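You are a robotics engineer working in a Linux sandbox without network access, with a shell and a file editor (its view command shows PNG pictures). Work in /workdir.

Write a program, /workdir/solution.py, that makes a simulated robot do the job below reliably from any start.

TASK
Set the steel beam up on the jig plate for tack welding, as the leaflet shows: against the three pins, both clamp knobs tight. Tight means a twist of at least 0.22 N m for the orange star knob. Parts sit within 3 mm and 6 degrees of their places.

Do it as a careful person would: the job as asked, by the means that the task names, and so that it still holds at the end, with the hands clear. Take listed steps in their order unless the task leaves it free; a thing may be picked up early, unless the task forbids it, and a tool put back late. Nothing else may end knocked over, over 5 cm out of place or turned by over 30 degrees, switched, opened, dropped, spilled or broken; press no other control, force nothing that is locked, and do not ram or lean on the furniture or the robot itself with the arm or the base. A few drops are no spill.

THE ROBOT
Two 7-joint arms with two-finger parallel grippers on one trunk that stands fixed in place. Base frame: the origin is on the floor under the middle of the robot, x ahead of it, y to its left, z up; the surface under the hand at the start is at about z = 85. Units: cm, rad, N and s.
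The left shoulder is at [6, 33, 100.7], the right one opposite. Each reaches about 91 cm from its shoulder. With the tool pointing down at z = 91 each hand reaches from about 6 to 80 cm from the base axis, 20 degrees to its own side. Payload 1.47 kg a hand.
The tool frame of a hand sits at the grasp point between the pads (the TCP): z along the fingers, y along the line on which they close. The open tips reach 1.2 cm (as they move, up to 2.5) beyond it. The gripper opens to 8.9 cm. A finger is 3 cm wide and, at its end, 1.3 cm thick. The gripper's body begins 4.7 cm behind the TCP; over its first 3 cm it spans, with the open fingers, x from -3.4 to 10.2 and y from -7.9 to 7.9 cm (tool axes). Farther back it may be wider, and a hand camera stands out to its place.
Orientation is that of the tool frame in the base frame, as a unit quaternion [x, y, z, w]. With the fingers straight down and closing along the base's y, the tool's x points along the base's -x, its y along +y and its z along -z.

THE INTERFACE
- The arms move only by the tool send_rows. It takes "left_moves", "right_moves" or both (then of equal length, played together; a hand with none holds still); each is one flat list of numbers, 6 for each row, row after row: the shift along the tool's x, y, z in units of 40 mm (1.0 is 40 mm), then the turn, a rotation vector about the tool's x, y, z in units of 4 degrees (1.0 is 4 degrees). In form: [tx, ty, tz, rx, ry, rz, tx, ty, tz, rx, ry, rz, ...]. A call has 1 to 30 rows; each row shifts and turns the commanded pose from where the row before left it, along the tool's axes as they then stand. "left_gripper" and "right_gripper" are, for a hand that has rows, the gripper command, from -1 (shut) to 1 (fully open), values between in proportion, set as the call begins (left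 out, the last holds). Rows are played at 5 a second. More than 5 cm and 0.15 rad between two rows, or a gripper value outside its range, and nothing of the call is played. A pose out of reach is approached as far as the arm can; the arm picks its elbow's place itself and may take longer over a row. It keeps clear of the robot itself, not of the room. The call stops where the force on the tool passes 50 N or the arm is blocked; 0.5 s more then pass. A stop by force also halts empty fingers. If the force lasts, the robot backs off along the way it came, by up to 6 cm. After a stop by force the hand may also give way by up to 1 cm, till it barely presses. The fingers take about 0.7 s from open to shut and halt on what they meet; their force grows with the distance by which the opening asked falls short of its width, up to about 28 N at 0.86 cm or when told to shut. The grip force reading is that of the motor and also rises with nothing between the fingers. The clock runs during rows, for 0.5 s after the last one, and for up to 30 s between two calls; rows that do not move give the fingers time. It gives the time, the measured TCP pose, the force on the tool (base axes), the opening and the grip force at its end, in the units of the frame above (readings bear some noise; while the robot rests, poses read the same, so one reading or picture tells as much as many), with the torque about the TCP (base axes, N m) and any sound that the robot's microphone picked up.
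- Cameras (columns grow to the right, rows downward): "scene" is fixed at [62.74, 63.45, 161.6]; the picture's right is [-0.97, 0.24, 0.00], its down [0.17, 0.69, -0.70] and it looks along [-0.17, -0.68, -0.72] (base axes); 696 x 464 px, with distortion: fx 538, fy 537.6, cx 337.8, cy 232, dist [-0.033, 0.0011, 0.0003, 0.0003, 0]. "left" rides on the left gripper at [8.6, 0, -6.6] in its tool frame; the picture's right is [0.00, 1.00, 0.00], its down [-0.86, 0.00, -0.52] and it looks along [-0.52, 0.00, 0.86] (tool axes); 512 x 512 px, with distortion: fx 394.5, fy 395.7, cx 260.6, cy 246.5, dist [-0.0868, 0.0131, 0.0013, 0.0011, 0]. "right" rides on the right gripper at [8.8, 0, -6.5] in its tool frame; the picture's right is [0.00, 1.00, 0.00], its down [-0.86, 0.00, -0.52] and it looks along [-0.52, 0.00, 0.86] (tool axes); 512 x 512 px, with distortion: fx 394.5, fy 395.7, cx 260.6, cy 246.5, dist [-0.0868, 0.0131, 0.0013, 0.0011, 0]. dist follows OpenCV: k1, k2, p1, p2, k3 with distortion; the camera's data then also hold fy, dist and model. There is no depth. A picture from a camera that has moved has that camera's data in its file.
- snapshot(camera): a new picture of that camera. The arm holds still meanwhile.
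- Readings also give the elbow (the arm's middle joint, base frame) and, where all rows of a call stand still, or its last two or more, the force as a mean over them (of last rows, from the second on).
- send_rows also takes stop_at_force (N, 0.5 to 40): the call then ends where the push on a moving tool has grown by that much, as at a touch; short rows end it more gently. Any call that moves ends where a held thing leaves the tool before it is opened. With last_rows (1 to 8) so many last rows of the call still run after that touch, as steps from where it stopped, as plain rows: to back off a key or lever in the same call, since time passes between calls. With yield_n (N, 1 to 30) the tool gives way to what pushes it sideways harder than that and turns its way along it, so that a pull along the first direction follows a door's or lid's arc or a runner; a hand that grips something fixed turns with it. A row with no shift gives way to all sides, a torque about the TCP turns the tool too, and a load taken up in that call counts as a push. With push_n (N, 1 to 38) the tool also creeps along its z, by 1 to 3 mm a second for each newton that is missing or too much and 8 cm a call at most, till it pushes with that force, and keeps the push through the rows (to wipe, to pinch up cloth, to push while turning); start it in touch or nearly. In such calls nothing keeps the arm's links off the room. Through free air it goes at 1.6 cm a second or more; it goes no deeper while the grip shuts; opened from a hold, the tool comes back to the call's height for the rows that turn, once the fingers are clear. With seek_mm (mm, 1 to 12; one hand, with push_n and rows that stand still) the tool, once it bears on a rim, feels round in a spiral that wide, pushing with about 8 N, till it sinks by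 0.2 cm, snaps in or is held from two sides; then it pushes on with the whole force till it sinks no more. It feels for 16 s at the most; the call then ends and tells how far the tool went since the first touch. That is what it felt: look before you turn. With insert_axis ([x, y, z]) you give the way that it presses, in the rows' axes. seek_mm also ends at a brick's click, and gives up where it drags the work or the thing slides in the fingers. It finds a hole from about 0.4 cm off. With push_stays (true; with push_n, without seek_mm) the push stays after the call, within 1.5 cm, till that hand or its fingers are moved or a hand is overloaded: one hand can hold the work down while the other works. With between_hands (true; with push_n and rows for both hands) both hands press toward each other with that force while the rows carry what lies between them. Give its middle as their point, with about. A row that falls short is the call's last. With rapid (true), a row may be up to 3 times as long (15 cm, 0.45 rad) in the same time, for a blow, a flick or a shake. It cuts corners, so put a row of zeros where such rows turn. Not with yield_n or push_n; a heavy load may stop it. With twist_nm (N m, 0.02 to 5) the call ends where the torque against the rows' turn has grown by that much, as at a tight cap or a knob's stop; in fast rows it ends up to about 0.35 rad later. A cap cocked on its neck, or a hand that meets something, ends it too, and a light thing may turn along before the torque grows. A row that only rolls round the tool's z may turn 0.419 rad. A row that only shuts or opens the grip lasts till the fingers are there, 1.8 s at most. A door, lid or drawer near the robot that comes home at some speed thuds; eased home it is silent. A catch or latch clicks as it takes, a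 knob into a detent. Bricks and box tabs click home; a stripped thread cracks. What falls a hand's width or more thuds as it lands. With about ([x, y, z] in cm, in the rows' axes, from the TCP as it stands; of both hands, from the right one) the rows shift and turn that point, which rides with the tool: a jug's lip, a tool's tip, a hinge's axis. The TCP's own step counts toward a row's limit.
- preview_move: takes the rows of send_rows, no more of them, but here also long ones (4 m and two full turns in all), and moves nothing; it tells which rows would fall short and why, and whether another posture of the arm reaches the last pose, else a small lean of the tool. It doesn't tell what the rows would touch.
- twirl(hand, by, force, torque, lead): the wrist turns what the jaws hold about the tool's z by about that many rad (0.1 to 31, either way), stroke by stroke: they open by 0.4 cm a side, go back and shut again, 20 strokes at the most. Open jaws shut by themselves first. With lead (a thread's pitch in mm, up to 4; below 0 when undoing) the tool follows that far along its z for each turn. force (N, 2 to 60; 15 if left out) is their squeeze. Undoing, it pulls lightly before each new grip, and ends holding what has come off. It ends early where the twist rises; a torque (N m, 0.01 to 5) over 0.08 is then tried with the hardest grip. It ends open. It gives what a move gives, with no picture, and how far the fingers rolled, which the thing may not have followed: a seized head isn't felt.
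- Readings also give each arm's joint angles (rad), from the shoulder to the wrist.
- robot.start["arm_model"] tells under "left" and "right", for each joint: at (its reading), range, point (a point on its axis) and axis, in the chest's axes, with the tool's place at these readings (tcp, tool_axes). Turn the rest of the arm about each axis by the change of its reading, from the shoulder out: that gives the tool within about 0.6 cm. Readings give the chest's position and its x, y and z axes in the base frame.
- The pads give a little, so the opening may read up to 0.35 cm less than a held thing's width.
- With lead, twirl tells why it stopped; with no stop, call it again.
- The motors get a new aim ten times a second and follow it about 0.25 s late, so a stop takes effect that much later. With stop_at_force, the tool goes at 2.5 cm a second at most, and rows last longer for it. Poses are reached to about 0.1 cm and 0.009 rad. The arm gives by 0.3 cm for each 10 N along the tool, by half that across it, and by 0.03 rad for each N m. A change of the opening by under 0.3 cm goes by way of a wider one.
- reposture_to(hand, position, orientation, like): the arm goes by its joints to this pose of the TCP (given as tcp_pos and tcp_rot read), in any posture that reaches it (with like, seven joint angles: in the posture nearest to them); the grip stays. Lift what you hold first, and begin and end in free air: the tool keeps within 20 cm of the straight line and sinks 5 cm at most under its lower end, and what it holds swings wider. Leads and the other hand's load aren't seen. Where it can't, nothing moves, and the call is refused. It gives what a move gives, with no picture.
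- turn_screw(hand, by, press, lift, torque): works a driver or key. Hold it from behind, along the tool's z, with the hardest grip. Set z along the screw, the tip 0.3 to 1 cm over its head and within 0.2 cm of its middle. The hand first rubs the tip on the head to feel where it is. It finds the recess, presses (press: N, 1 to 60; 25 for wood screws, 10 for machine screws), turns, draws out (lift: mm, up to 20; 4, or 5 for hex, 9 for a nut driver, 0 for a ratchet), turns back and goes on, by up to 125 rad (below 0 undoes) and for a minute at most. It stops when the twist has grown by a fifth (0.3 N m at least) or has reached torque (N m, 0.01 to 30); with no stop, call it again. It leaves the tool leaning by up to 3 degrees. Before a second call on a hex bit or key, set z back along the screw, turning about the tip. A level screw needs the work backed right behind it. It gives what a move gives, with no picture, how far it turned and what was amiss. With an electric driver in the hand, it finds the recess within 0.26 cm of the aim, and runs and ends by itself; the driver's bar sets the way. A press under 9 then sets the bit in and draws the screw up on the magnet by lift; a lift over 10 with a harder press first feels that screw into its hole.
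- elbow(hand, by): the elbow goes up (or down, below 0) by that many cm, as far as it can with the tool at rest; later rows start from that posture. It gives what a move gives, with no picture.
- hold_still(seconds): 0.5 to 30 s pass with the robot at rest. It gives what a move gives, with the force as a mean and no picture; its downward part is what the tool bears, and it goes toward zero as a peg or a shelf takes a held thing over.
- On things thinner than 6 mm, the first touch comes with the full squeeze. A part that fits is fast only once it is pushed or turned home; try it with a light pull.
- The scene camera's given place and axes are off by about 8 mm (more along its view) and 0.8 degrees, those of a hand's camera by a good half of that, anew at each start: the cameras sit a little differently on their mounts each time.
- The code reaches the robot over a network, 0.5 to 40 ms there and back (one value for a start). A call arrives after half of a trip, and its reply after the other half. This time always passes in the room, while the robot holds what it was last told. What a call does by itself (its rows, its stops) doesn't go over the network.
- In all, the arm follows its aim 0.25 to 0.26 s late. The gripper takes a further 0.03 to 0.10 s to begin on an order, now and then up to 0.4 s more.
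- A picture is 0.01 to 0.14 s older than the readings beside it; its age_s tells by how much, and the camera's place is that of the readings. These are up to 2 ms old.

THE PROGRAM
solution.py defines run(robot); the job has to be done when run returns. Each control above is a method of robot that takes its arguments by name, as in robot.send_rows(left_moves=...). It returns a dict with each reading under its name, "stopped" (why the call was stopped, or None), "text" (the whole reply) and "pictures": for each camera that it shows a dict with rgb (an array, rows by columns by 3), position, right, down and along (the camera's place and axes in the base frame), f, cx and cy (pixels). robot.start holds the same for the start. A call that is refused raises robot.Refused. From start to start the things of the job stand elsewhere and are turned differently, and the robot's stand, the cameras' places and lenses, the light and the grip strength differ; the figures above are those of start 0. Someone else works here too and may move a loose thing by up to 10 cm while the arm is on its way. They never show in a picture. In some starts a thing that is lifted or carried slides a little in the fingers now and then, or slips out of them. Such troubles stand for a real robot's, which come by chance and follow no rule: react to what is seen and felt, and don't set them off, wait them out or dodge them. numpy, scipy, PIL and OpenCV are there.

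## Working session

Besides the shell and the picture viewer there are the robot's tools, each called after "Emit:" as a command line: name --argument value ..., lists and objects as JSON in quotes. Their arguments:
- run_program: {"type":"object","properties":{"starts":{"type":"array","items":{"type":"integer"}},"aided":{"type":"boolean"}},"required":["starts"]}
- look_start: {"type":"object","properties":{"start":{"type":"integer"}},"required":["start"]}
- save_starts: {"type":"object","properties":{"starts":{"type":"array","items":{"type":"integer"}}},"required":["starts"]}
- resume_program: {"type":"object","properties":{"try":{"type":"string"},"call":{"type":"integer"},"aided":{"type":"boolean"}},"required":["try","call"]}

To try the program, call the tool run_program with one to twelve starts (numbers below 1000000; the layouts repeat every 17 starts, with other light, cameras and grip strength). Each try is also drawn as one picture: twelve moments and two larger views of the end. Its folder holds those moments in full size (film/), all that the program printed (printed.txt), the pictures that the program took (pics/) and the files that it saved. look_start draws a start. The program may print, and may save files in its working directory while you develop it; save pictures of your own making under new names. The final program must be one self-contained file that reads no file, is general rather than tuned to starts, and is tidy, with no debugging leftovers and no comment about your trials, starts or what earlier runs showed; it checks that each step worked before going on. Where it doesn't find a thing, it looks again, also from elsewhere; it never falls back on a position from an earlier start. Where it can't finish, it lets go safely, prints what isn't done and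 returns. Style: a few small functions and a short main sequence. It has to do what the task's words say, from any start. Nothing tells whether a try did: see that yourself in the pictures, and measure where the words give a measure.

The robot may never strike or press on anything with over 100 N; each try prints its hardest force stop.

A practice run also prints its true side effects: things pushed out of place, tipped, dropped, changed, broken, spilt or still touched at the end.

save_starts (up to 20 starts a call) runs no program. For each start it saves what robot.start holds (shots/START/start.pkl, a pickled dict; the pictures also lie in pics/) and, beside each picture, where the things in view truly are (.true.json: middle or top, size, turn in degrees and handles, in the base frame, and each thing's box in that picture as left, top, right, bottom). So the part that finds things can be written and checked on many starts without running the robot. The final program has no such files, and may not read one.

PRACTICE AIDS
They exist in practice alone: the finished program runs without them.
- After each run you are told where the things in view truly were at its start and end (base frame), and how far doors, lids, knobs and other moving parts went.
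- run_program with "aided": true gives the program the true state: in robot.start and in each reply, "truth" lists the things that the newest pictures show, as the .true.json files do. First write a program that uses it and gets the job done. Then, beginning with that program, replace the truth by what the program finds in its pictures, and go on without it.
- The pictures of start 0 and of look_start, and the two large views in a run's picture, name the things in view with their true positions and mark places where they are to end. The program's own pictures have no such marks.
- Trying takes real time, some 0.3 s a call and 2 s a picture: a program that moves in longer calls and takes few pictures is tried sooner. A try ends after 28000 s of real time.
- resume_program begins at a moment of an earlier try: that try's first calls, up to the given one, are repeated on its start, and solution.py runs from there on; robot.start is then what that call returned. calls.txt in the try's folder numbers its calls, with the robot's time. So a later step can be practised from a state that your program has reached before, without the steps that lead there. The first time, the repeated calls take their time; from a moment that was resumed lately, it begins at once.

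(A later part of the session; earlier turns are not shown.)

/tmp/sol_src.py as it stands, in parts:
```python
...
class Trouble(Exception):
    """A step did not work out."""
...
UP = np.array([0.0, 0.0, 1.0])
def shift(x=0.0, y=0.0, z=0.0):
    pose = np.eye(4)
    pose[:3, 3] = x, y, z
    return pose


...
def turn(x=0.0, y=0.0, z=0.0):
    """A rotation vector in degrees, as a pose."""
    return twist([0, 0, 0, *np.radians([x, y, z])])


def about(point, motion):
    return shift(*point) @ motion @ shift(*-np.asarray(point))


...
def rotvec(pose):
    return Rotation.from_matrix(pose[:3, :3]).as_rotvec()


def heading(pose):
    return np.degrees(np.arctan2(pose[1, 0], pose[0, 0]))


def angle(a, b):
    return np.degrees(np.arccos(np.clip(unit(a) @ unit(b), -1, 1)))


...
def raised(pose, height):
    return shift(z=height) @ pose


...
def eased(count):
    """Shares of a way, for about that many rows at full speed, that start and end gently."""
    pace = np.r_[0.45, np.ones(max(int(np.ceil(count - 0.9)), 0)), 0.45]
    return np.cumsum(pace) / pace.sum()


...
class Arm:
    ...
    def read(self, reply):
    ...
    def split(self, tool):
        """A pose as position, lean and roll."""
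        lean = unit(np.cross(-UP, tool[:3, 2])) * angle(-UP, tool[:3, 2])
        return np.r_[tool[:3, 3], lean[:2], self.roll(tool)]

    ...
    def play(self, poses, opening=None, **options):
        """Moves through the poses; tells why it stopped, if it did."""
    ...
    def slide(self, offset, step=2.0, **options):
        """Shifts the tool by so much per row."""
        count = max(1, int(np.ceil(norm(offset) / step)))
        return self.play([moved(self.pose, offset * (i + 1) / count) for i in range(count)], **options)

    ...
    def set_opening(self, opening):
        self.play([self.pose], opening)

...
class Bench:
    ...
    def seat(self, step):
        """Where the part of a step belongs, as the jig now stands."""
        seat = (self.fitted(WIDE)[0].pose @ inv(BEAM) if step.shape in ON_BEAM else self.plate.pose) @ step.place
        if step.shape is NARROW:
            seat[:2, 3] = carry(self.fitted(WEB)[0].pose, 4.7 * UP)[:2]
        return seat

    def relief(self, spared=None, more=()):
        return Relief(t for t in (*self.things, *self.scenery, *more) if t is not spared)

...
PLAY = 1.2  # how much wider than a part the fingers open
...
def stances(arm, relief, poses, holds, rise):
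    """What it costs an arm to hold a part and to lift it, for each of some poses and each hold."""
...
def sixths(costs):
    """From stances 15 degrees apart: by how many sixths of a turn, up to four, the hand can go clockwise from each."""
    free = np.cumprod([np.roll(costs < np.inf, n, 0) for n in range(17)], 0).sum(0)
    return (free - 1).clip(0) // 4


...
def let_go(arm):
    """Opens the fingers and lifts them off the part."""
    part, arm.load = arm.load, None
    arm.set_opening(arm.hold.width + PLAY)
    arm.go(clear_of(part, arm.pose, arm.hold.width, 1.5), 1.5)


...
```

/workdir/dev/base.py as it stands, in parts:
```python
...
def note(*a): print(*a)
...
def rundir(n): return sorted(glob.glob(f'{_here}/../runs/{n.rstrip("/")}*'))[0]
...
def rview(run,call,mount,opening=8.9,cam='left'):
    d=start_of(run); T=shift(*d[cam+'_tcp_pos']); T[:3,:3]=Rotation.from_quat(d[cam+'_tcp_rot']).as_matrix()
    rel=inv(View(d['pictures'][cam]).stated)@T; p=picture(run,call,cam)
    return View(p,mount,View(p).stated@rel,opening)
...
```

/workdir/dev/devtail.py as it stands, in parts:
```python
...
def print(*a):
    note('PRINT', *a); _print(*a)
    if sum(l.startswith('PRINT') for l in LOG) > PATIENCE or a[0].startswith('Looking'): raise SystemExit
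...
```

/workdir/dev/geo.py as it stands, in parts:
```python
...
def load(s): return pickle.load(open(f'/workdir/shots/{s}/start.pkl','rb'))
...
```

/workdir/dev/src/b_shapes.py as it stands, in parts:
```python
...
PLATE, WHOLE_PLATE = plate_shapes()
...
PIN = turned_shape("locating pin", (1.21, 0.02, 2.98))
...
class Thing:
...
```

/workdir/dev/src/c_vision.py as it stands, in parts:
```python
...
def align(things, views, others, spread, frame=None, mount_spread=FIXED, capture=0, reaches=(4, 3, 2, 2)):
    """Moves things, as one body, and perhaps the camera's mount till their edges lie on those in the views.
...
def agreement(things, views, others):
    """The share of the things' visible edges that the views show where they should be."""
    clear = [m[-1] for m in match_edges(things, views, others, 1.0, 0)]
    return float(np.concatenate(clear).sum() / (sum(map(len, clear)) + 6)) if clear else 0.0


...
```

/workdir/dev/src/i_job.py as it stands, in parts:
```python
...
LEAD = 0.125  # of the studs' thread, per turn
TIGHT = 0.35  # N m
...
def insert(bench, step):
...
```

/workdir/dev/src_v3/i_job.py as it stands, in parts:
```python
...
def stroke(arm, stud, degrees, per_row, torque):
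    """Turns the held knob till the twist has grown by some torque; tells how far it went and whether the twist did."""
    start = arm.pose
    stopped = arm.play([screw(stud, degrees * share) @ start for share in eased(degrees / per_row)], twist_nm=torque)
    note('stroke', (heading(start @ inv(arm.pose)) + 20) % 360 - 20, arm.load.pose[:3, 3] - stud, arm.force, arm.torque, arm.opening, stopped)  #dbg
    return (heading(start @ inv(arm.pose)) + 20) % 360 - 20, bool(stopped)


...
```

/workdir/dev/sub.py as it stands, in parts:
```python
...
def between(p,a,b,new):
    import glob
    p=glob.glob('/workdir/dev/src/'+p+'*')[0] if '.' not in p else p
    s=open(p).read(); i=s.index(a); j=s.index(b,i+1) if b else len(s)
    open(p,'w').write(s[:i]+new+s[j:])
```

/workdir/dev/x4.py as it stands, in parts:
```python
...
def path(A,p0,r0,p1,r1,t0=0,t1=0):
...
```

```bash
cd /workdir/runs; for d in 026_*; do echo $d; grep '^TRIAL' $d/log.txt | cut -c7-200; done
```

```text
026_start0
roll [ 69.03  15.9   94.18  -0.13   0.45 255.6 ]
off [0. 0.] deg 0 push 0 hover 0.00 | touch [-0.07 -0.03  0.67] [ 0.  -1.1  0.8] | turned 0.67 [ 0.  -1.1  0.8] [0.03 0.02 0.  ] False | held True 0.67 [-1.6  0.9  0.2] w 3.31
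off [0. 0.] deg 0 push 8 hover 0.00 | touch [0.01 0.07 0.71] [0.  0.5 0.4] | turned 0.70 [-2.9  1.7  8.3] [-0.01  0.07  0.  ] False | held False 0.71 [0.8 2.8 0.9] w 3.31
off [0. 0.] deg 30 push 0 hover 0.00 | touch [-0.01  0.06  0.73] [0.1 0.1 0.4] | turned 0.72 [ 4.6 -1.4 -1.1] [0.02 0.01 0.04] False | held True 0.72 [ 1.1 -0.3 -0.4] w 3.28
off [0. 0.] deg 90 push 0 hover 0.00 | touch [0.   0.07 0.73] [0.8 0.1 0.4] | turned 0.70 [ 3.3 -0.1  0.6] [ 0.2  -0.01  0.03] False | held True 0.70 [ 0.   1.  -0.7] w 3.28
off [0. 0.] deg 180 push 0 hover 0.00 | touch [-0.02  0.03  0.76] [ 0.7 -0.3  0.2] | turned 0.70 [-3.3 -1.9 -3. ] [-0.03 -0.04  0.04] False | held True 0.70 [-4.4 -0.8 -0.3] w 3.28
off [0. 0.] deg 30 push 5 hover 0.00 | touch [-0.02  0.04  0.75] [-0.3 -0.4  0.8] | turned 0.74 [-1.4 -0.2  3.1] [0.07 0.11 0.04] False | held False 0.74 [ 0.5 -0.3 -4.7] w 3.22
off [0. 0.] deg 90 push 5 hover 0.00 | touch [-0.05  0.05  0.76] [ 1.4  0.6 -0.6] | turned 0.72 [-1.4  1.   2.5] [0.03 0.11 0.05] False | held False 0.73 [ 2.1  0.2 -4.7] w 3.22
off [0. 0.] deg 180 push 5 hover 0.00 | touch [-0.02  0.03  0.8 ] [-0.3 -0.3  0.8] | turned 0.72 [-5.2  0.1  4.8] [ 0.   -0.07  0.01] False | held True 0.72 [-0.6 -0.3  0.2] w 3.22
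off [0. 0.] deg 180 push 0 hover 0.10 | touch [-0.02  0.04  0.77] [ 1.1  0.8 -0.7] | turned 0.73 [-1.5 -3.4 -4.7] [-0.01 -0.06  0.04] False | held True 0.73 [-3.2 -2.2 -2.1] w 3.22
off [0. 0.] deg 180 push 0 hover 0.20 | touch [-0.03  0.05  0.78] [ 0.6 -0.2  0.2] | turned 0.73 [-4.5 -0.7 -6. ] [0.02 0.11 0.04] False | held True 0.74 [-2.3 -0.8 -4.4] w 3.22
off [0.15 0.  ] deg 180 push 5 hover 0.00 | touch [0.01 0.08 0.83] [-4.2  2.6  1.3] | turned 0.77 [-5.1  2.2  3.3] [0.   0.06 0.03] False | held True 0.77 [-4.6  1.4  0.3] w 3.22
off [-0.   -0.15] deg 180 push 5 hover 0.00 | touch [-0.    0.03  0.84] [0.5 2.2 0. ] | turned 0.79 [-4.5  2.9  5.5] [0.05 0.07 0.  ] False | held False 0.79 [-2.2  1.6 -2.1] w 3.22
off [0.3 0. ] deg 180 push 5 hover 0.00 | touch [-0.01  0.04  0.84] [-1.9  1.6 -0.5] | turned 0.78 [-4.8  0.8  4.3] [0.01 0.08 0.04] False | held True 0.78 [-3.  -0.8  0.7] w 3.22
off [-0.  -0.3] deg 180 push 5 hover 0.00 | touch [ 0.01 -0.32  0.9 ] [-0.9  0.   0.8] | turned 0.82 [-6.   3.3  6.5] [0.   0.05 0.02] False | held True 0.82 [-0.6  2.6  0.5] w 3.22
off [0.45 0.  ] deg 180 push 5 hover 0.00 | touch [0.48 0.08 0.89] [-0.5 -0.1  0.1] | turned 0.92 [ 1.1 -1.3  3.7] [-0.06  0.03  0.  ] False | held False 1.09 [-0.2 -0.6 -0.7] w 3.22
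off [-0.   -0.45] deg 180 push 5 hover 0.00 | touch [ 0.   -0.39  0.92] [-0.4  0.1  0.9] | turned 0.89 [-1.7 -0.8  4.8] [0.04 0.07 0.02] False | held False 0.94 [-0.7  0.4 -0.8] w 3.22
off [0.15 0.  ] deg 180 push 0 hover 0.00 | touch [0.04 0.06 0.92] [-4.4  1.9  0.4] | turned 0.87 [-9.3  1.7  0.1] [0.03 0.15 0.06] False | held True 0.87 [-1.  -0.2  0.4] w 3.22
off [-0.   -0.15] deg 180 push 0 hover 0.00 | touch [0.03 0.01 0.96] [-0.1  0.9  0.9] | turned 0.89 [-3.2 -2.2 -1.7] [-0.02 -0.05  0.02] False | held True 0.89 [-0.7 -2.4 -0.3] w 3.22
off [0.3 0. ] deg 180 push 0 hover 0.00 | touch [0.04 0.02 0.93] [-4.8  1.2  1.7] | turned 0.89 [-3.4 -2.9  0.7] [-0.01 -0.08  0.02] False | held True 0.89 [-3.3 -2.5 -0.7] w 3.22
off [-0.  -0.3] deg 180 push 0 hover 0.00 | touch [-0.1  -0.28  1.02] [-0.6 -0.2  1. ] | turned 0.91 [ 3.4  2.3 -1.9] [0.05 0.28 0.02] False | held True 0.91 [ 0.8  2.8 -0.5] w 3.22
026_start1
roll [ 72.87  20.56  93.93  -0.43  -0.19 266.33]
off [0. 0.] deg 0 push 0 hover 0.00 | touch [0.01 0.02 0.71] [-0.1 -0.1  0.6] | turned 0.71 [-0.1 -0.1  0.6] [ 0.04  0.05 -0.04] False | held False 1.37 [-0.8 -0.2 -0.3] w 3.32
off [0. 0.] deg 0 push 8 hover 0.00 | touch [-0.03  0.02  0.75] [1.3 0.7 0.1] | turned 0.74 [-0.8  0.5  8.3] [ 0.11  0.24 -0.01] False | held True 0.74 [-0.4  0.1  0.8] w 3.32
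off [0. 0.] deg 30 push 0 hover 0.00 | touch [ 0.01 -0.03  0.86] [-0.5  0.7  0.1] | turned 0.88 [-2.4  1.9  0.6] [0.09 0.05 0.02] False | held False 1.51 [-0.4 -0.4 -0.7] w 3.25
off [0. 0.] deg 90 push 0 hover 0.00 | touch [-0.03  0.01  0.91] [-0.7 -0.1  0.5] | turned 0.92 [-3.6  1.5 -0.4] [ 0.01  0.06 -0.02] False | held False 1.45 [-1.  -0.8 -0.1] w 3.25
off [0. 0.] deg 180 push 0 hover 0.00 | touch [ 0.01 -0.03  0.85] [-0.8  0.2 -0.1] | turned 0.88 [-0.1  2.1 -0.3] [ 0.09  0.04 -0.04] False | held False 1.44 [-0.8 -0.5 -0.3] w 3.25
off [0. 0.] deg 30 push 5 hover 0.00 | touch [-0.01 -0.04  0.85] [0.5 0.1 0.9] | turned 0.85 [-0.7 -1.2  3.7] [-0.03 -0.01  0.01] False | held False 1.06 [-0.3  0.3  0.4] w 3.25
off [0. 0.] deg 90 push 5 hover 0.00 | touch [0.01 0.01 0.9 ] [-0.9  1.8  0.2] | turned 0.86 [-5.2  1.7  3.6] [0.   0.05 0.01] False | held True 0.87 [-3.5  0.7  0.2] w 3.25
off [0. 0.] deg 180 push 5 hover 0.00 | touch [-0.    0.06  0.9 ] [-0.2  0.7  0.8] | turned 0.92 [-0.1  1.1  4. ] [-0.07  0.02 -0.02] False | held False 1.09 [-1.1  0.8 -1.2] w 3.25
off [0. 0.] deg 180 push 0 hover 0.10 | touch [-0.02 -0.09  0.79] [-3.8 -1.1 -0.8] | turned 0.73 [-0.5  4.2 -4.9] [ 0.15 -0.07  0.04] False | held True 0.73 [-1.5  1.8 -2.8] w 3.26
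off [0. 0.] deg 180 push 0 hover 0.20 | touch [0.05 0.24 0.91] [ 0.9 -0.7  0.3] | turned 0.91 [-1.7  0.2 -6.2] [ 0.02 -0.04  0.02] False | held True 0.91 [-2.7 -0.4 -5.5] w 3.26
off [0.15 0.  ] deg 180 push 5 hover 0.00 | touch [0.1  0.13 1.1 ] [-0.3  0.3  0.6] | turned 0.95 [-5.3  1.4  6. ] [-0.01  0.06  0.03] False | held False 0.95 [-4.2  0.5 -1.2] w 3.26
off [-0.   -0.15] deg 180 push 5 hover 0.00 | touch [0.05 0.04 1.15] [0.8 0.2 0.4] | turned 1.09 [1.3 1.3 5.4] [0.01 0.16 0.04] False | held False 1.09 [ 2.2  2.2 -0.7] w 3.24
off [0.3 0. ] deg 180 push 5 hover 0.00 | touch [0.07 0.01 1.14] [-5.8  1.1  1. ] | turned 1.06 [-4.   1.9  4.8] [0.06 0.32 0.02] False | held False 1.06 [-4.6  1.8 -0.1] w 3.24
off [-0.  -0.3] deg 180 push 5 hover 0.00 | touch [ 0.03 -0.24  1.17] [ 0.2 -0.6  1.4] | turned 1.17 [-0.9  1.   4.3] [0.08 0.01 0.04] False | held False 1.22 [-0.5  1.  -0.2] w 3.24
off [0.45 0.  ] deg 180 push 5 hover 0.00 | touch [0.42 0.01 1.17] [-0.3 -1.1  1.7] | turned 1.17 [-1.8 -0.2  5.6] [ 0.    0.04 -0.02] False | held False 1.37 [-0.4 -0.8 -0.5] w 3.24
off [-0.   -0.45] deg 180 push 5 hover 0.00 | touch [ 0.01 -0.45  1.18] [-0.5  0.3  0.9] | turned 1.18 [-0.4  0.7  5.4] [0.01 0.04 0.03] False | held False 1.34 [-0.3 -0.7 -0.3] w 3.24
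off [0.15 0.  ] deg 180 push 0 hover 0.00 | touch [0.09 0.02 1.11] [-3.2  0.7  1. ] | turned 1.05 [-5.5  2.   1.7] [0.02 0.22 0.01] False | held True 1.05 [-4.4  3.3 -1.7] w 3.24
off [-0.   -0.15] deg 180 push 0 hover 0.00 | touch [0.08 0.   1.12] [ 5.4  1.4 -0.3] | turned 1.05 [ 5.4  4.  -2.3] [ 0.11 -0.1   0.07] False | held True 1.05 [ 1.8  0.3 -1.2] w 3.24
off [0.3 0. ] deg 180 push 0 hover 0.00 | touch [0.07 0.   1.11] [-5.8  0.5  0.7] | turned 1.04 [-3.7  1.4 -0.2] [-0.04  0.    0.03] False | held True 1.05 [-0.3  0.9  0.1] w 3.24
off [-0.  -0.3] deg 180 push 0 hover 0.00 | touch [ 0.03 -0.41  1.16] [ 0.3 -0.1 -0.7] | turned 1.16 [ 0.2 -0.1  0.4] [0.   0.   0.04] False | held False 1.72 [ 0.   0.7 -0.3] w 3.24
026_start15
roll [ 72.43  26.49  94.11  -0.26   0.2  200.28]
off [0. 0.] deg 0 push 0 hover 0.00 | touch [-0.03  0.06  0.67] [-0.3 -0.1  0.5] | turned 0.67 [-0.3 -0.1  0.5] [ 0.01 -0.02  0.06] False | held False 1.30 [-0.8  0.   0.4] w 3.30
off [0. 0.] deg 0 push 8 hover 0.00 | touch [-0.06  0.04  0.72] [0.4 1.3 0.2] | turned 0.72 [-2.8  1.2  7.4] [0.04 0.15 0.  ] False | held False 0.72 [-1.  -0.2  1.1] w 3.30
off [0. 0.] deg 30 push 0 hover 0.00 | touch [-0.05  0.04  0.71] [-1.   0.1  0.2] | turned 0.70 [-2.9  0.   1. ] [-0.02 -0.08  0.05] False | held True 0.70 [-2.   0.2 -1.5] w 3.30
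off [0. 0.] deg 90 push 0 hover 0.00 | touch [-0.07  0.05  0.71] [0.1 1.2 0.5] | turned 0.67 [ 1.   3.4 -1.2] [ 0.2  -0.16  0.04] False | held True 0.67 [-5.2  1.1 -1. ] w 3.30
off [0. 0.] deg 180 push 0 hover 0.00 | touch [-0.07  0.06  0.71] [-3.3  1.8  1. ] | turned 0.65 [-6.   1.8 -0.2] [0.1  0.14 0.  ] False | held True 0.65 [-1.8  0.5 -1.8] w 3.30
off [0. 0.] deg 30 push 5 hover 0.00 | touch [-0.03  0.04  0.74] [0.8 0.2 0.3] | turned 0.73 [-0.4  0.3  3.9] [-0.03  0.09  0.01] False | held False 0.73 [ 1.1  0.7 -4.4] w 3.32
off [0. 0.] deg 90 push 5 hover 0.00 | touch [-0.02  0.04  0.74] [0.3 0.4 1.9] | turned 0.74 [-0.4  0.3  4.8] [-0.03  0.08  0.03] False | held False 0.74 [ 0.3 -0.4 -3.6] w 3.32
off [0. 0.] deg 180 push 5 hover 0.00 | touch [-0.04  0.04  0.78] [ 0.7  0.3 -1. ] | turned 0.73 [ 1.7 -0.5  4.7] [0.03 0.13 0.03] False | held False 0.73 [-1.8 -0.9 -3.9] w 3.32
off [0. 0.] deg 180 push 0 hover 0.10 | touch [-0.07  0.04  0.84] [0.  0.5 1.1] | turned 0.74 [-0.7 -0.1 -5.1] [0.03 0.06 0.01] False | held True 0.74 [-2.3  0.2 -4.3] w 3.36
off [0. 0.] deg 180 push 0 hover 0.20 | touch [-0.06  0.03  0.85] [-0.3  0.7  0.2] | turned 0.79 [-1.3 -0.9 -8.5] [ 0.01 -0.05  0.  ] False | held True 0.79 [-2.8  0.8 -6.2] w 3.36
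off [0.15 0.  ] deg 180 push 5 hover 0.00 | touch [-0.01  0.03  0.9 ] [-1.1  0.1 -1. ] | turned 0.84 [-6.8  0.2  4.4] [-0.03  0.04  0.03] False | held True 0.84 [-0.4  0.1  0.9] w 3.32
off [-0.   -0.15] deg 180 push 5 hover 0.00 | touch [-0.04  0.01  0.94] [-0.5  1.9  0.5] | turned 0.87 [-3.8  0.4  5.7] [-0.12 -0.06  0.01] False | held False 0.87 [ 0.8 -0.4 -2.3] w 3.32
still held [-2.  -0.5 -6.3]
off [0.3 0. ] deg 180 push 5 hover 0.00 | touch [0.08 0.03 0.98] [-1.2 -0.1 -0.8] | turned 0.92 [-8.5  0.4  3.8] [0.09 0.24 0.01] False | held True 0.93 [-4.4  0.   1.3] w 3.31
off [-0.  -0.3] deg 180 push 5 hover 0.00 | touch [ 0.04 -0.36  1.06] [0.5 0.  0.8] | turned 1.03 [-0.5 -0.6  4. ] [ 0.   -0.01 -0.02] False | held False 1.25 [0.  0.4 0.6] w 3.31
off [0.45 0.  ] deg 180 push 5 hover 0.00 | touch [0.44 0.01 1.06] [-0.1  0.1  1.5] | turned 0.89 [-15.1   2.4   5.1] [0.05 0.33 0.02] False | held True 0.89 [-0.3  0.   1.2] w 3.24
off [-0.   -0.45] deg 180 push 5 hover 0.00 | touch [-0.04 -0.46  1.04] [-0.8  0.3  0.7] | turned 1.06 [-0.4 -0.2  4.9] [-0.02  0.    0.04] False | held False 1.29 [0.  0.2 0.1] w 3.24
off [0.15 0.  ] deg 180 push 0 hover 0.00 | touch [0.09 0.07 0.96] [-2.2  1.3 -0.3] | turned 0.90 [-10.9   3.5   0.3] [0.07 0.17 0.01] False | held True 0.90 [-4.2  2.3 -0.4] w 3.24
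off [-0.   -0.15] deg 180 push 0 hover 0.00 | touch [0.06 0.03 0.99] [-2.5  3.   0.7] | turned 0.92 [-7.1  2.  -1.1] [-0.06 -0.11  0.01] False | held True 0.93 [-4.2  2.1 -0.7] w 3.24
off [0.3 0. ] deg 180 push 0 hover 0.00 | touch [0.2  0.04 1.1 ] [-2.7  1.4  0.3] | turned 0.98 [-11.8   1.6   2.6] [0.25 0.26 0.04] False | held True 0.98 [-1.2  0.2  0.5] w 3.24
off [-0.  -0.3] deg 180 push 0 hover 0.00 | touch [-0.05 -0.24  1.11] [-0.3 -0.1  0.8] | turned 1.01 [-0.8  4.4 -1. ] [0.02 0.15 0.06] False | held True 1.01 [-0.4  2.6  1. ] w 3.24
```

```bash
cd /workdir/dev; cp -r src src_v6; cat sub.py; cat > /tmp/e.py <<'E'
import sys; sys.path.insert(0,'/workdir/dev')
from sub import *
between('i_', 'def twirl_down', 'def set_in', '''def stroke(arm, stud, span):
    """Turns the held knob clockwise with a light push; tells whether the twist stopped it."""
    start = arm.pose
    stopped = arm.play([about(stud, turn(z=-span * share)) @ start for share in eased(span / 6)],
                       twist_nm=TIGHT, push_n=6, insert_axis=(-start[2, :3]).tolist())
    note('stroke', heading(start @ inv(arm.pose)), arm.load.pose[:3, 3] - stud, arm.force, arm.torque, arm.opening, (stopped or '')[:60])  #dbg
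    return stopped


def is_fast(arm):
    """Tries with a light pull whether the load has taken hold."""
    height = arm.pose[2, 3]
    for _ in range(12):
        arm.slide(0.12 * UP)
        note('tug', arm.pose[2, 3] - height, arm.force)  #dbg
        if arm.pose[2, 3] > height + 0.3:
            return False
        if arm.force[2] < -3:
            break
    arm.slide(-0.2 * UP)
    return True


def twirl_down(arm):
    """Runs the held knob down its stud with the wrist alone; tells whether it got tight."""
    for _ in range(5):
        stopped = arm.read(arm.robot.twirl(hand=arm.side, by=31, force=25, torque=TIGHT, lead=10 * LEAD))["stopped"] or ""
        if "torque asked for" in stopped or arm.opening < 1:
            break
    return "torque asked for" in stopped


def wind_down(arm, stud, first, span):
    """Runs the held knob down its stud by strokes of a leaning hand; tells whether two in a row found it tight."""
    def turned():
        return (heading(first @ inv(arm.load.pose)) + 20) % 360 - 20

    stops = 0
    for _ in range(10 * 360 // span):
        went = turned()
        arm.set_opening(arm.hold.width + PLAY)
        first = raised(first, max(-LEAD * went / 360, stud[2] - first[2, 3]))
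        arm.play([first @ turn(z=-went * (1 - share)) @ arm.hold.tool for share in eased(went / 7.5)])
        arm.play([first @ arm.hold.tool])
        arm.set_opening(0)
        stops = stops + 1 if stroke(arm, stud, span) and (turned() < 15 or not stops) else 0
        if stops == 2:
            return True
    return False


def tighten(bench, step):
    """Starts the held knob on its thread, screws it tight and lets go of it."""
    arm, knob, stud = bench.left, bench.left.load, bench.seat(step)[:3, 3]
    first = shift(*stud[:2], knob.pose[2, 3]) @ turn(z=heading(knob.pose))
    span = 60 * max(1, sixths(stances(arm, bench.relief(knob), first @ PIN.symmetries, [arm.hold], 0))[0, 0])
    stroke(arm, stud, min(span, 120))
    if not is_fast(arm):
        raise Trouble("the star knob has not taken on its thread")
    try:
        if not (twirl_down(arm) if angle(arm.pose[:3, 2], -UP) < 4 else wind_down(arm, stud, first, span)):
            raise Trouble("the star knob does not get tight")
    finally:
        let_go(arm)


''')
E
python /tmp/e.py; sed -n '/^def stroke/,/^def sits/p' src/i_job.py | tail -30; for r in 024_start87 022_start53; do ./lg $r | grep -A1 '^pull\|^relocate jig\|^calib' | grep '^pull\|^reloc\|^calib' | head -24; done
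```

```text
def sub(p,*pairs):
    import glob
    p=glob.glob('/workdir/dev/src/'+p+'*')[0] if '.' not in p else p
    s=open(p).read()
    for a,b in zip(pairs[::2],pairs[1::2]):
        assert s.count(a)==1,(p,a,s.count(a)); s=s.replace(a,b)
    open(p,'w').write(s)
def between(p,a,b,new):
    import glob
    p=glob.glob('/workdir/dev/src/'+p+'*')[0] if '.' not in p else p
    s=open(p).read(); i=s.index(a); j=s.index(b,i+1) if b else len(s)
    open(p,'w').write(s[:i]+new+s[j:])


def tighten(bench, step):
    """Starts the held knob on its thread, screws it tight and lets go of it."""
    arm, knob, stud = bench.left, bench.left.load, bench.seat(step)[:3, 3]
    first = shift(*stud[:2], knob.pose[2, 3]) @ turn(z=heading(knob.pose))
    span = 60 * max(1, sixths(stances(arm, bench.relief(knob), first @ PIN.symmetries, [arm.hold], 0))[0, 0])
    stroke(arm, stud, min(span, 120))
    if not is_fast(arm):
        raise Trouble("the star knob has not taken on its thread")
    try:
        if not (twirl_down(arm) if angle(arm.pose[:3, 2], -UP) < 4 else wind_down(arm, stud, first, span)):
            raise Trouble("the star knob does not get tight")
    finally:
        let_go(arm)


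def set_in(bench, step):
    """Sets the held part into its place, and lets go of it."""
    arm = bench.left
    if step.shape in (WIDE, KNOB):
        lower(arm, bring(bench, step))
    else:
        insert(bench, step)
    if step.shape in (WIDE, WEB):
        slide_to_pins(bench)
    tighten(bench, step) if step.shape is KNOB else let_go(arm)


def sits(bench, part, seat, views):
calibrate [77.78 21.2  86.9 ] -134.86 [-0.17 -0.    0.28] [0.2  0.47 0.  ] (0.97 0.97 0.97)
calibrate [77.77 21.2  86.9 ] -134.97 [-0.13  0.04  0.31] [0.32 0.31 0.17] (0.94 0.94 0.94 0.94 0.93 0.95 0.97 0.98 0.98)
pull ((-5 -2.50) [-3.83  3.21  0.  ]) expect [74.99 24.17 86.9 ] -123.96
pulled [ 5.7 -3.1  0. ] [-4.77  2.65  1.49] [ 74.61  29.11  92.33  -4.06 -11.85 229.46]
relocate jig plate [77.85 21.11 86.9 ] -134.56 0.12
relocate jig plate [75.49 23.7  86.9 ] -126.98 0.97
pull ((-5 -2.50) [-2.5   4.33  0.  ]) expect [73.71 27.94 86.9 ] -119.50
pulled [-0.9  0.4  0.9] [-2.15  2.15  0.52] [ 74.34  31.28  91.47  -2.67  -4.07 208.76]
relocate jig plate [75.69 23.98 86.9 ] -124.90 0.32
relocate jig plate [75.04 24.47 86.9 ] -124.77 0.97
pull ((5 -2.50) [-2.3   1.93  0.  ]) expect [73.02 25.8  86.9 ] -131.48
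pulled [ 24.5 -39.9  -1.8] [-3.27  1.86  0.65] [ 66.93  23.59  91.58  -2.28  -1.37 236.06]
relocate jig plate [75.12 24.42 86.9 ] -123.12 0.15
relocate jig plate [73.06 24.49 86.9 ] -132.65 0.86
relocate jig plate [73.07 24.48 86.9 ] -132.59 0.81
relocate jig plate [73.06 24.48 86.9 ] -132.57 0.81
calibrate [77.74 21.2  86.9 ] -135.02 [ 0.   -0.17  0.03] [-0.25 -0.82  0.06] (0.97 0.96 0.98)
calibrate [77.74 21.2  86.89] -134.95 [-0.02 -0.15  0.03] [-0.15 -0.73 -0.04] (0.97 0.96 0.98 0.97)
pull ((-5 -2.50) [-3.83  3.21  0.  ]) expect [74.96 24.17 86.89] -123.94
pulled [ 4.7 -0.3 -0.2] [-4.52  2.42  1.43] [ 75.02  28.87  92.2   -3.94 -11.45 230.1 ]
relocate jig plate [77.77 21.39 86.89] -134.22 0.09
relocate jig plate [75.6  23.4  86.89] -127.72 0.97
pull ((-5 -2.50) [-2.5   4.33  0.  ]) expect [73.83 27.64 86.89] -120.12
pulled [-0.2 -1.2  0.1] [-2.32  1.77  0.44] [ 74.29  30.78  91.18  -2.99  -4.26 208.84]
relocate jig plate [75.68 23.56 86.89] -127.96 0.13
relocate jig plate [74.97 24.44 86.89] -124.84 0.97
pull ((-5 -2.50) [-1.5  2.6  0. ]) expect [73.9  26.99 86.89] -120.45
pulled [ 0.3 -1.9  0.3] [-1.21  0.63  0.1 ] [ 74.43  30.59  90.96  -1.76  -1.97 209.66]
relocate jig plate [74.95 24.44 86.89] -124.85 0.98
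pull ((-5 -2.50) [-1.5  2.6  0. ]) expect [73.88 27.   86.89] -120.47
pulled [ 4.9 -0.9 -1.6] [-1.39  0.92  0.25] [ 74.42  30.97  90.97  -1.81  -2.22 209.71]
relocate jig plate [74.99 24.44 86.89] -124.84 0.98
pull ((-5 -2.50) [-1.5  2.6  0. ]) expect [73.91 27.   86.89] -120.46
pulled [-0.3  1.   0.1] [-1.38  1.1   0.24] [ 74.4   31.01  91.16  -1.95  -2.61 209.67]
relocate jig plate [74.98 24.44 86.89] -124.87 0.98
pull ((-5 -2.50) [-1.5  2.6  0. ]) expect [73.9  26.99 86.89] -120.48
pulled [ 1.6 -1.3 -2.9] [-1.29  0.7   0.12] [ 74.43  30.73  91.04  -2.23  -1.96 209.32]
relocate jig plate [74.98 24.44 86.89] -124.86 0.97
pull ((-5 -2.50) [-1.5  2.6  0. ]) expect [73.9  26.99 86.89] -120.48
pulled [ 1.4 -1.8 -1.2] [-1.4   0.75  0.3 ] [ 74.33  30.69  91.02  -1.88  -2.46 209.  ]
```

View /workdir/runs/024_start87/film.png

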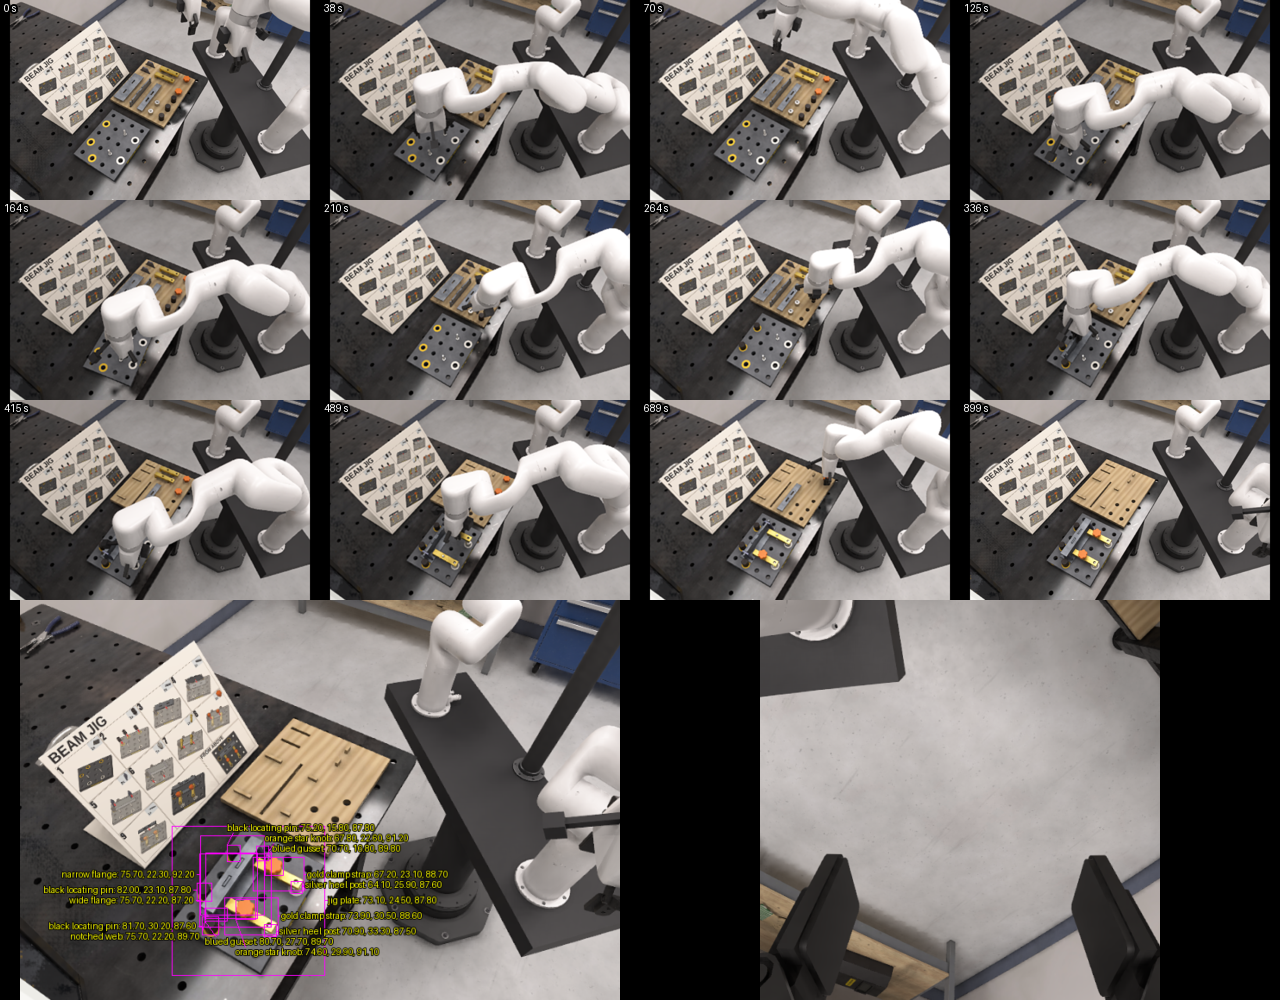

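```bash
cd /workdir/dev; ./lg 024_start87 '^pull ' '=== step 0' 170 | head -60; grep -n 'snapshot' ../runs/024_start87/log.txt | sed -n '13,22p'; cat v.py
```

```text
pull ((-5 -2.50) [-3.83  3.21  0.  ]) expect [74.99 24.17 86.9 ] -123.96
travel 13 98.19
#36 t124.7 n14 {'g': -0.46} p[79.17, 26.57, 94.94] F[0.7, 0.5, -1.0] T[-0.02, 0.02, -0.04] w2.36 e112 
#37 t127.1 n8 {'stop_at_force': 8} p[79.38, 26.46, 90.84] F[-0.3, -0.2, 0.0] T[-0.02, -0.01, 0.02] w2.36 e113 
#38 t130.3 n13 {} p[75.87, 27.87, 91.87] F[24.1, -22.7, 11.4] T[-0.52, -0.98, -0.51] w3.09 e119 
#39 t132.7 n6 {} p[74.61, 29.11, 92.33] F[5.7, -3.1, 0.0] T[-0.05, -0.14, -0.05] w2.51 e120 stops so far: 1 | stopped in row 6 (left hand): the arm was blocked (hand on s
pulled [ 5.7 -3.1  0. ] [-4.77  2.65  1.49] [ 74.61  29.11  92.33  -4.06 -11.85 229.46]
#40 t133.7 n2 {} p[75.02, 28.93, 92.23] F[0.0, -0.7, -0.6] T[0.0, 0.01, 0.0] w2.37 e120 stops so far: 1
#41 t135.0 n4 {} p[74.9, 28.99, 97.12] F[-0.2, 0.1, -1.2] T[-0.01, -0.01, 0.03] w2.37 e121 stops so far: 1
travel 4 103.52
#42 t137.6 n5 {'g': 1.0} p[77.09, 26.3, 103.51] F[0.7, -0.9, 0.5] T[0.04, -0.02, -0.01] w8.87 e116 stops so far: 1
travel 21 103.52
#44 t143.2 n22 {'g': 1.0} p[75.44, 16.56, 103.61] F[0.4, 0.9, 0.4] T[0.04, -0.02, 0.0] w8.87 e117 stops so far: 1
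relocate jig plate [77.85 21.11 86.9 ] -134.56 0.12
relocate jig plate [75.49 23.7  86.9 ] -126.98 0.97
jig () ()
verify locating pin 0 0.00
verify locating pin 0 0.00
verify locating pin 0 0.00
verify heel post 1 0.85
verify heel post 1 0.82
verify wide flange 1 0.76
verify web 1 0.78
verify narrow flange 1 0.88
verify gusset 0 0.00
verify gusset 0 0.00
verify clamp strap 0 0.00
verify clamp strap 0 0.00
verify star knob 0 0.00
verify star knob 0 0.00
pull ((-5 -2.50) [-2.5   4.33  0.  ]) expect [73.71 27.94 86.9 ] -119.50
travel 17 103.61
#46 t154.7 n18 {'g': -0.46} p[76.45, 29.2, 94.91] F[-0.5, -0.2, 1.2] T[0.0, -0.01, -0.02] w2.38 e113 stops so far: 1
#47 t157.1 n8 {'stop_at_force': 8} p[76.49, 29.13, 90.95] F[-0.3, -0.8, 0.3] T[-0.03, -0.02, 0.0] w2.38 e113 stops so far: 1
#48 t160.7 n13 {} p[74.48, 30.82, 91.29] F[28.6, -34.7, -2.9] T[-0.21, -0.13, -0.2] w3.17 e117 stops so far: 1
#49 t161.7 n8 {} p[74.34, 31.28, 91.47] F[-0.9, 0.4, 0.9] T[-0.09, -0.02, 0.01] w4.80 e118 stops so far: 2, the hardest at 55 N | stopped in row 3 (left hand): the force 
pulled [-0.9  0.4  0.9] [-2.15  2.15  0.52] [ 74.34  31.28  91.47  -2.67  -4.07 208.76]
#50 t162.7 n2 {} p[74.76, 30.25, 91.29] F[-0.1, 0.0, 0.2] T[-0.01, 0.01, 0.01] w3.20 e117 stops so far: 2, the hardest at 55 N
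#51 t164.0 n4 {} p[74.74, 30.26, 96.35] F[-0.3, -0.3, 0.1] T[0.04, 0.02, 0.01] w3.20 e117 stops so far: 2, the hardest at 55 N
travel 7 103.58
#52 t167.2 n8 {'g': 1.0} p[75.67, 28.57, 103.7] F[-0.7, 0.0, -0.7] T[-0.02, 0.04, 0.01] w8.87 e116 stops so far: 2, the hardest at 55 N
travel 21 103.70
#54 t172.8 n22 {'g': 1.0} p[74.17, 18.95, 103.4] F[0.1, 0.2, -0.3] T[0.01, 0.0, 0.0] w8.87 e117 stops so far: 2, the hardest at 55 N
relocate jig plate [75.69 23.98 86.9 ] -124.90 0.32
relocate jig plate [75.04 24.47 86.9 ] -124.77 0.97
jig () ()
verify locating pin 1 0.74
verify locating pin 1 0.76
verify locating pin 0 0.00
verify heel post 1 0.88
verify heel post 1 0.81
verify wide flange 1 0.80
verify web 1 0.74
verify narrow flange 1 0.86
verify gusset 0 0.00
verify gusset 0 0.00
verify clamp strap 0 0.00
verify clamp strap 0 0.00
verify star knob 0 0.00
verify star knob 0 0.00
67:      #31 snapshot left age 0.02
70:      #33 snapshot left age 0.044
73:      #35 snapshot left age 0.042
86:      #43 snapshot left age 0.032
89:      #45 snapshot left age 0.046
118:      #53 snapshot left age 0.042
121:      #55 snapshot left age 0.036
151:      #64 snapshot left age 0.038
154:      #66 snapshot left age 0.041
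176:      #68 snapshot left age 0.024
import sys; sys.path.insert(0,'/workdir/dev')
from base import *
run=sys.argv[1]
ims=[picture(run,int(c))['rgb'][...,::-1] for c in sys.argv[2:]]
ims=[(255*(im/255.)**.7).astype(np.uint8) for im in ims]
for im,c in zip(ims,sys.argv[2:]): cv2.putText(im,c,(5,20),0,.7,(0,255,0),2)
n=min(3,len(ims))
while len(ims)%n: ims.append(ims[0]*0)
cv2.imwrite('/workdir/pics/a.png',np.vstack([np.hstack(ims[i:i+n]) for i in range(0,len(ims),n)]))
```

```bash
cd /workdir/dev; python v.py 024_start87 31 33 35 53 55 66
```

```text
(no output)
```

View /workdir/pics/a.png

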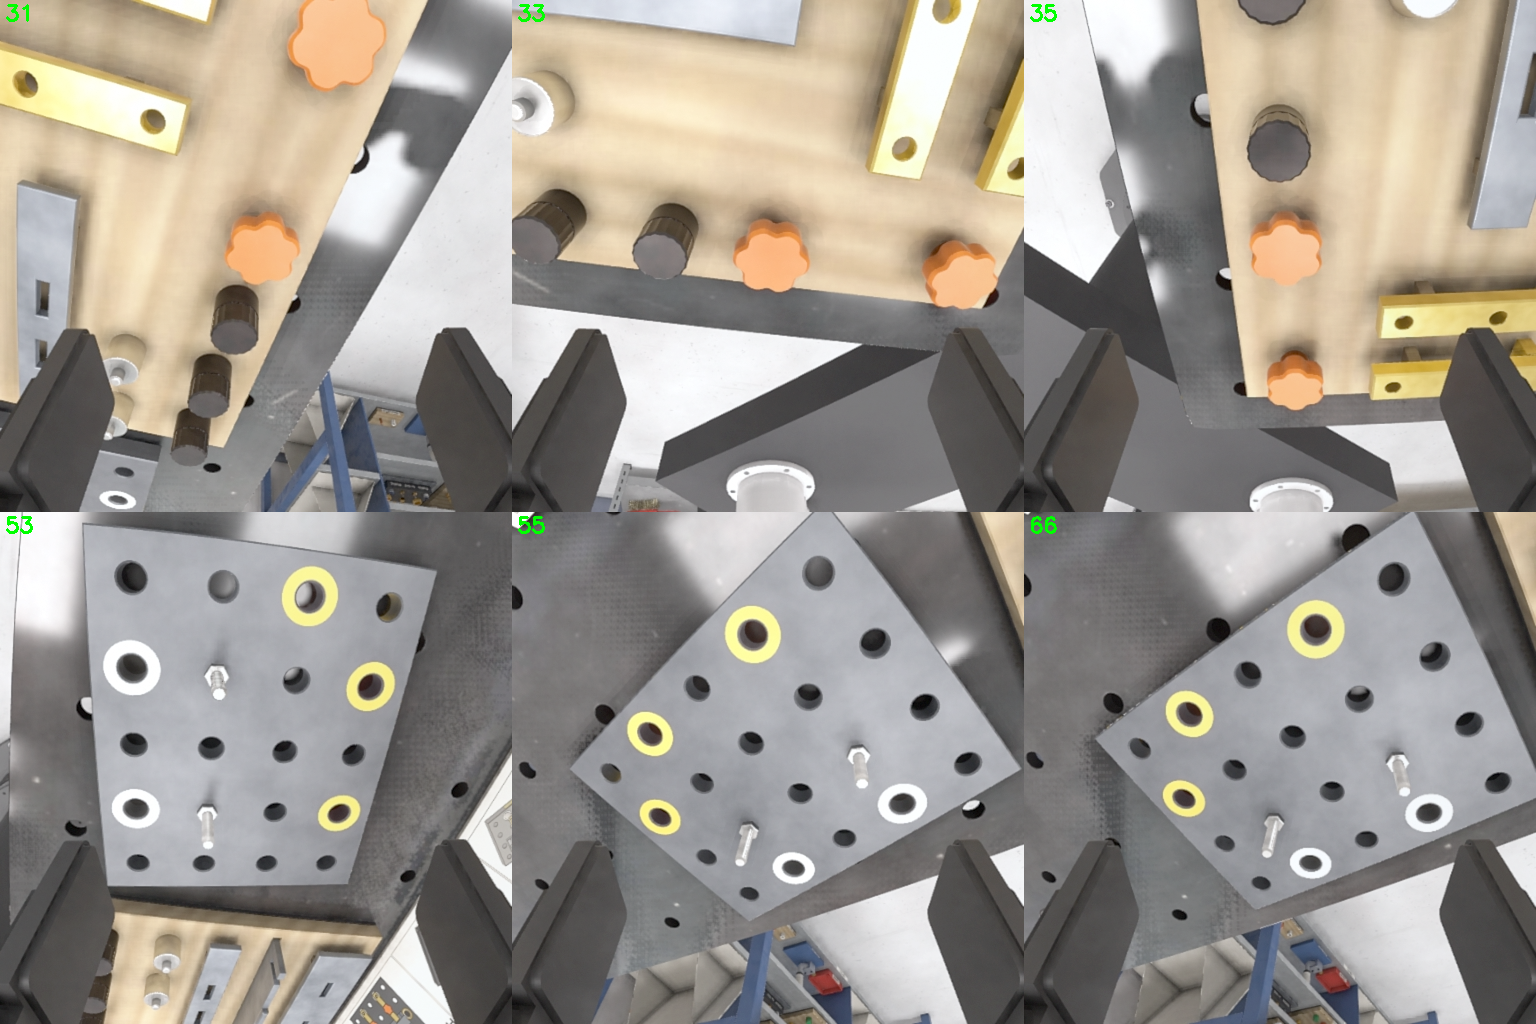

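```bash
cd /workdir/dev; sed -n 1,200p base.py | cut -c1-220 | grep -A7 '^def rview\|^def picture\|^exec\|^src'; cd ../runs; for d in 02[234]_start*; do [ -f $d/log.txt ] && echo $d $(awk '/=== step 0/{exit} /^relocate jig/{l=$NF} /^pull /{if(l)printf "%s ",l; l=""} END{printf "%s", l}' $d/log.txt) '| follow' $(grep '^follow jig' $d/log.txt | awk '{s+=$NF; if(m==""||$NF<m)m=$NF} END{printf "mean %.2f min %.2f", s/NR, m}'); done
```

```text
exec(compile(_src,'/tmp/sol_src.py','exec'))
def note(*a): print(*a)
def show(*a): pass
np.set_printoptions(precision=2,suppress=True,linewidth=200)
def truth(s): return json.load(open(f'{_here}/../shots/{s}/pics/000_scene.true.json'))['things']
def draw(view,things,scale=2,others=None):
    im=cv2.resize(np.clip(view.colour[...,::-1],0,255).astype(np.uint8),None,fx=scale,fy=scale,interpolation=cv2.INTER_CUBIC)
    for t in things:
--
def picture(run,call,cam='left'):
    snaps=[int(l.split()[0]) for l in open(rundir(run)+'/calls.txt') if 'snapshot' in l]
    files=sorted((x[:-5] for x in glob.glob(rundir(run)+'/pics/*.json') if '/000_' not in x and 'true' not in x),key=lambda x:int(os.path.basename(x).split('_')[0]))
    f=files[snaps.index(call)-len(snaps)] if call else f'{rundir(run)}/pics/000_{cam}'; d=json.load(open(f+'.json')); d['rgb']=cv2.imread(f+'.png')[...,::-1].copy(); return d
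def start_of(run): return pickle.load(open(f'{_here}/../shots/{int(rundir(run).split("start")[-1])%17}/start.pkl','rb'))
def rview(run,call,mount,opening=8.9,cam='left'):
    d=start_of(run); T=shift(*d[cam+'_tcp_pos']); T[:3,:3]=Rotation.from_quat(d[cam+'_tcp_rot']).as_matrix()
    rel=inv(View(d['pictures'][cam]).stated)@T; p=picture(run,call,cam)
    return View(p,mount,View(p).stated@rel,opening)
def fake(run):
    class R: start=start_of(run)
    return Bench(R)
def ideal(s):
022_start51 | follow mean 0.79 min 0.58
022_start52 | follow mean 0.75 min 0.58
022_start53 0.97 0.97 0.98 0.98 0.98 0.97 0.95 | follow mean 0.79 min 0.63
022_start54 0.96 | follow mean 0.78 min 0.65
022_start57 0.98 0.98 | follow mean 0.79 min 0.52
022_start58 0.98 0.98 | follow mean 0.78 min 0.61
022_start61 0.96 | follow mean 0.77 min 0.60
022_start62 | follow
022_start63 | follow mean 0.80 min 0.57
022_start64 | follow mean 0.75 min 0.53
022_start65 0.97 | follow mean 0.81 min 0.54
022_start66 | follow mean 0.81 min 0.60
023_start71 0.97 | follow mean 0.78 min 0.63
023_start72 0.96 0.97 | follow mean 0.81 min 0.61
023_start73 0.95 0.97 0.93 0.95 0.95 0.97 0.94 | follow mean 0.77 min 0.62
023_start76 0.97 0.97 0.96 | follow mean 0.79 min 0.64
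023_start77 0.97 0.97 | follow mean 0.79 min 0.67
023_start78 0.95 | follow mean 0.79 min 0.67
023_start79 | follow mean 0.77 min 0.60
023_start80 | follow mean 0.80 min 0.59
023_start84 | follow mean 0.81 min 0.66
024_start87 0.97 0.97 0.86 | follow mean 0.71 min 0.58
024_start89 0.97 0.96 | follow mean 0.78 min 0.66
024_start91 0.97 0.95 | follow mean 0.78 min 0.59
024_start92 0.97 | follow mean 0.75 min 0.60
024_start93 0.95 0.98 0.98 | follow mean 0.79 min 0.64
024_start98 | follow mean 0.75 min 0.61awk: cmd. line:1: fatal: division by zero attempted
```

```bash
cd /workdir/dev; cat > t43.py <<'E'
from base import *
import re
for run in ('024_start87','024_start93','024_start89','024_start91','023_start73','023_start76','023_start77','023_start72'):
    L=open(rundir(run)+'/log.txt').read().split('=== step 0')[0].split('\n')
    calls=[int(l.split()[0][1:]) for l in L if 'snapshot' in l][-2:]
    st=pickle.load(open(rundir(run)+'/state00.pkl','rb'))
    views=[rview(run,c,st['mounts'][0]) for c in calls]
    p=Thing(PLATE,st['plate'][1]); s0=agreement([p],views,[]); P=p.pose
    align([p],views,[],np.array([1,1,.3,.02,.02,.2]),frame=shift(*P[:3,3]))
    d=inv(P)@p.pose
    print(run,'%.2f %.2f'%(s0,agreement([p],views,[])),d[:3,3],np.degrees(rotvec(d)))
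E
OMP_NUM_THREADS=1 python t43.py
```

```text
024_start87 0.86 0.95 [-0.   -0.02  0.03] [ 0.89 -0.6   0.01]
024_start93 0.98 0.98 [ 0.   -0.   -0.03] [ 0.08 -0.02  0.01]
024_start89 0.96 0.96 [ 0.   -0.   -0.02] [-0.02  0.03  0.  ]
024_start91 0.95 0.95 [0.   0.   0.03] [-0.1   0.02  0.01]
023_start73 0.94 0.94 [ 0.  0. -0.] [0.02 0.01 0.01]
023_start76 0.96 0.97 [ 0.   -0.01 -0.04] [ 0.11 -0.03  0.02]
023_start77 0.97 0.97 [-0.    0.   -0.02] [0.05 0.08 0.01]
023_start72 0.97 0.97 [-0.    0.    0.01] [-0.13  0.02 -0.  ]
```

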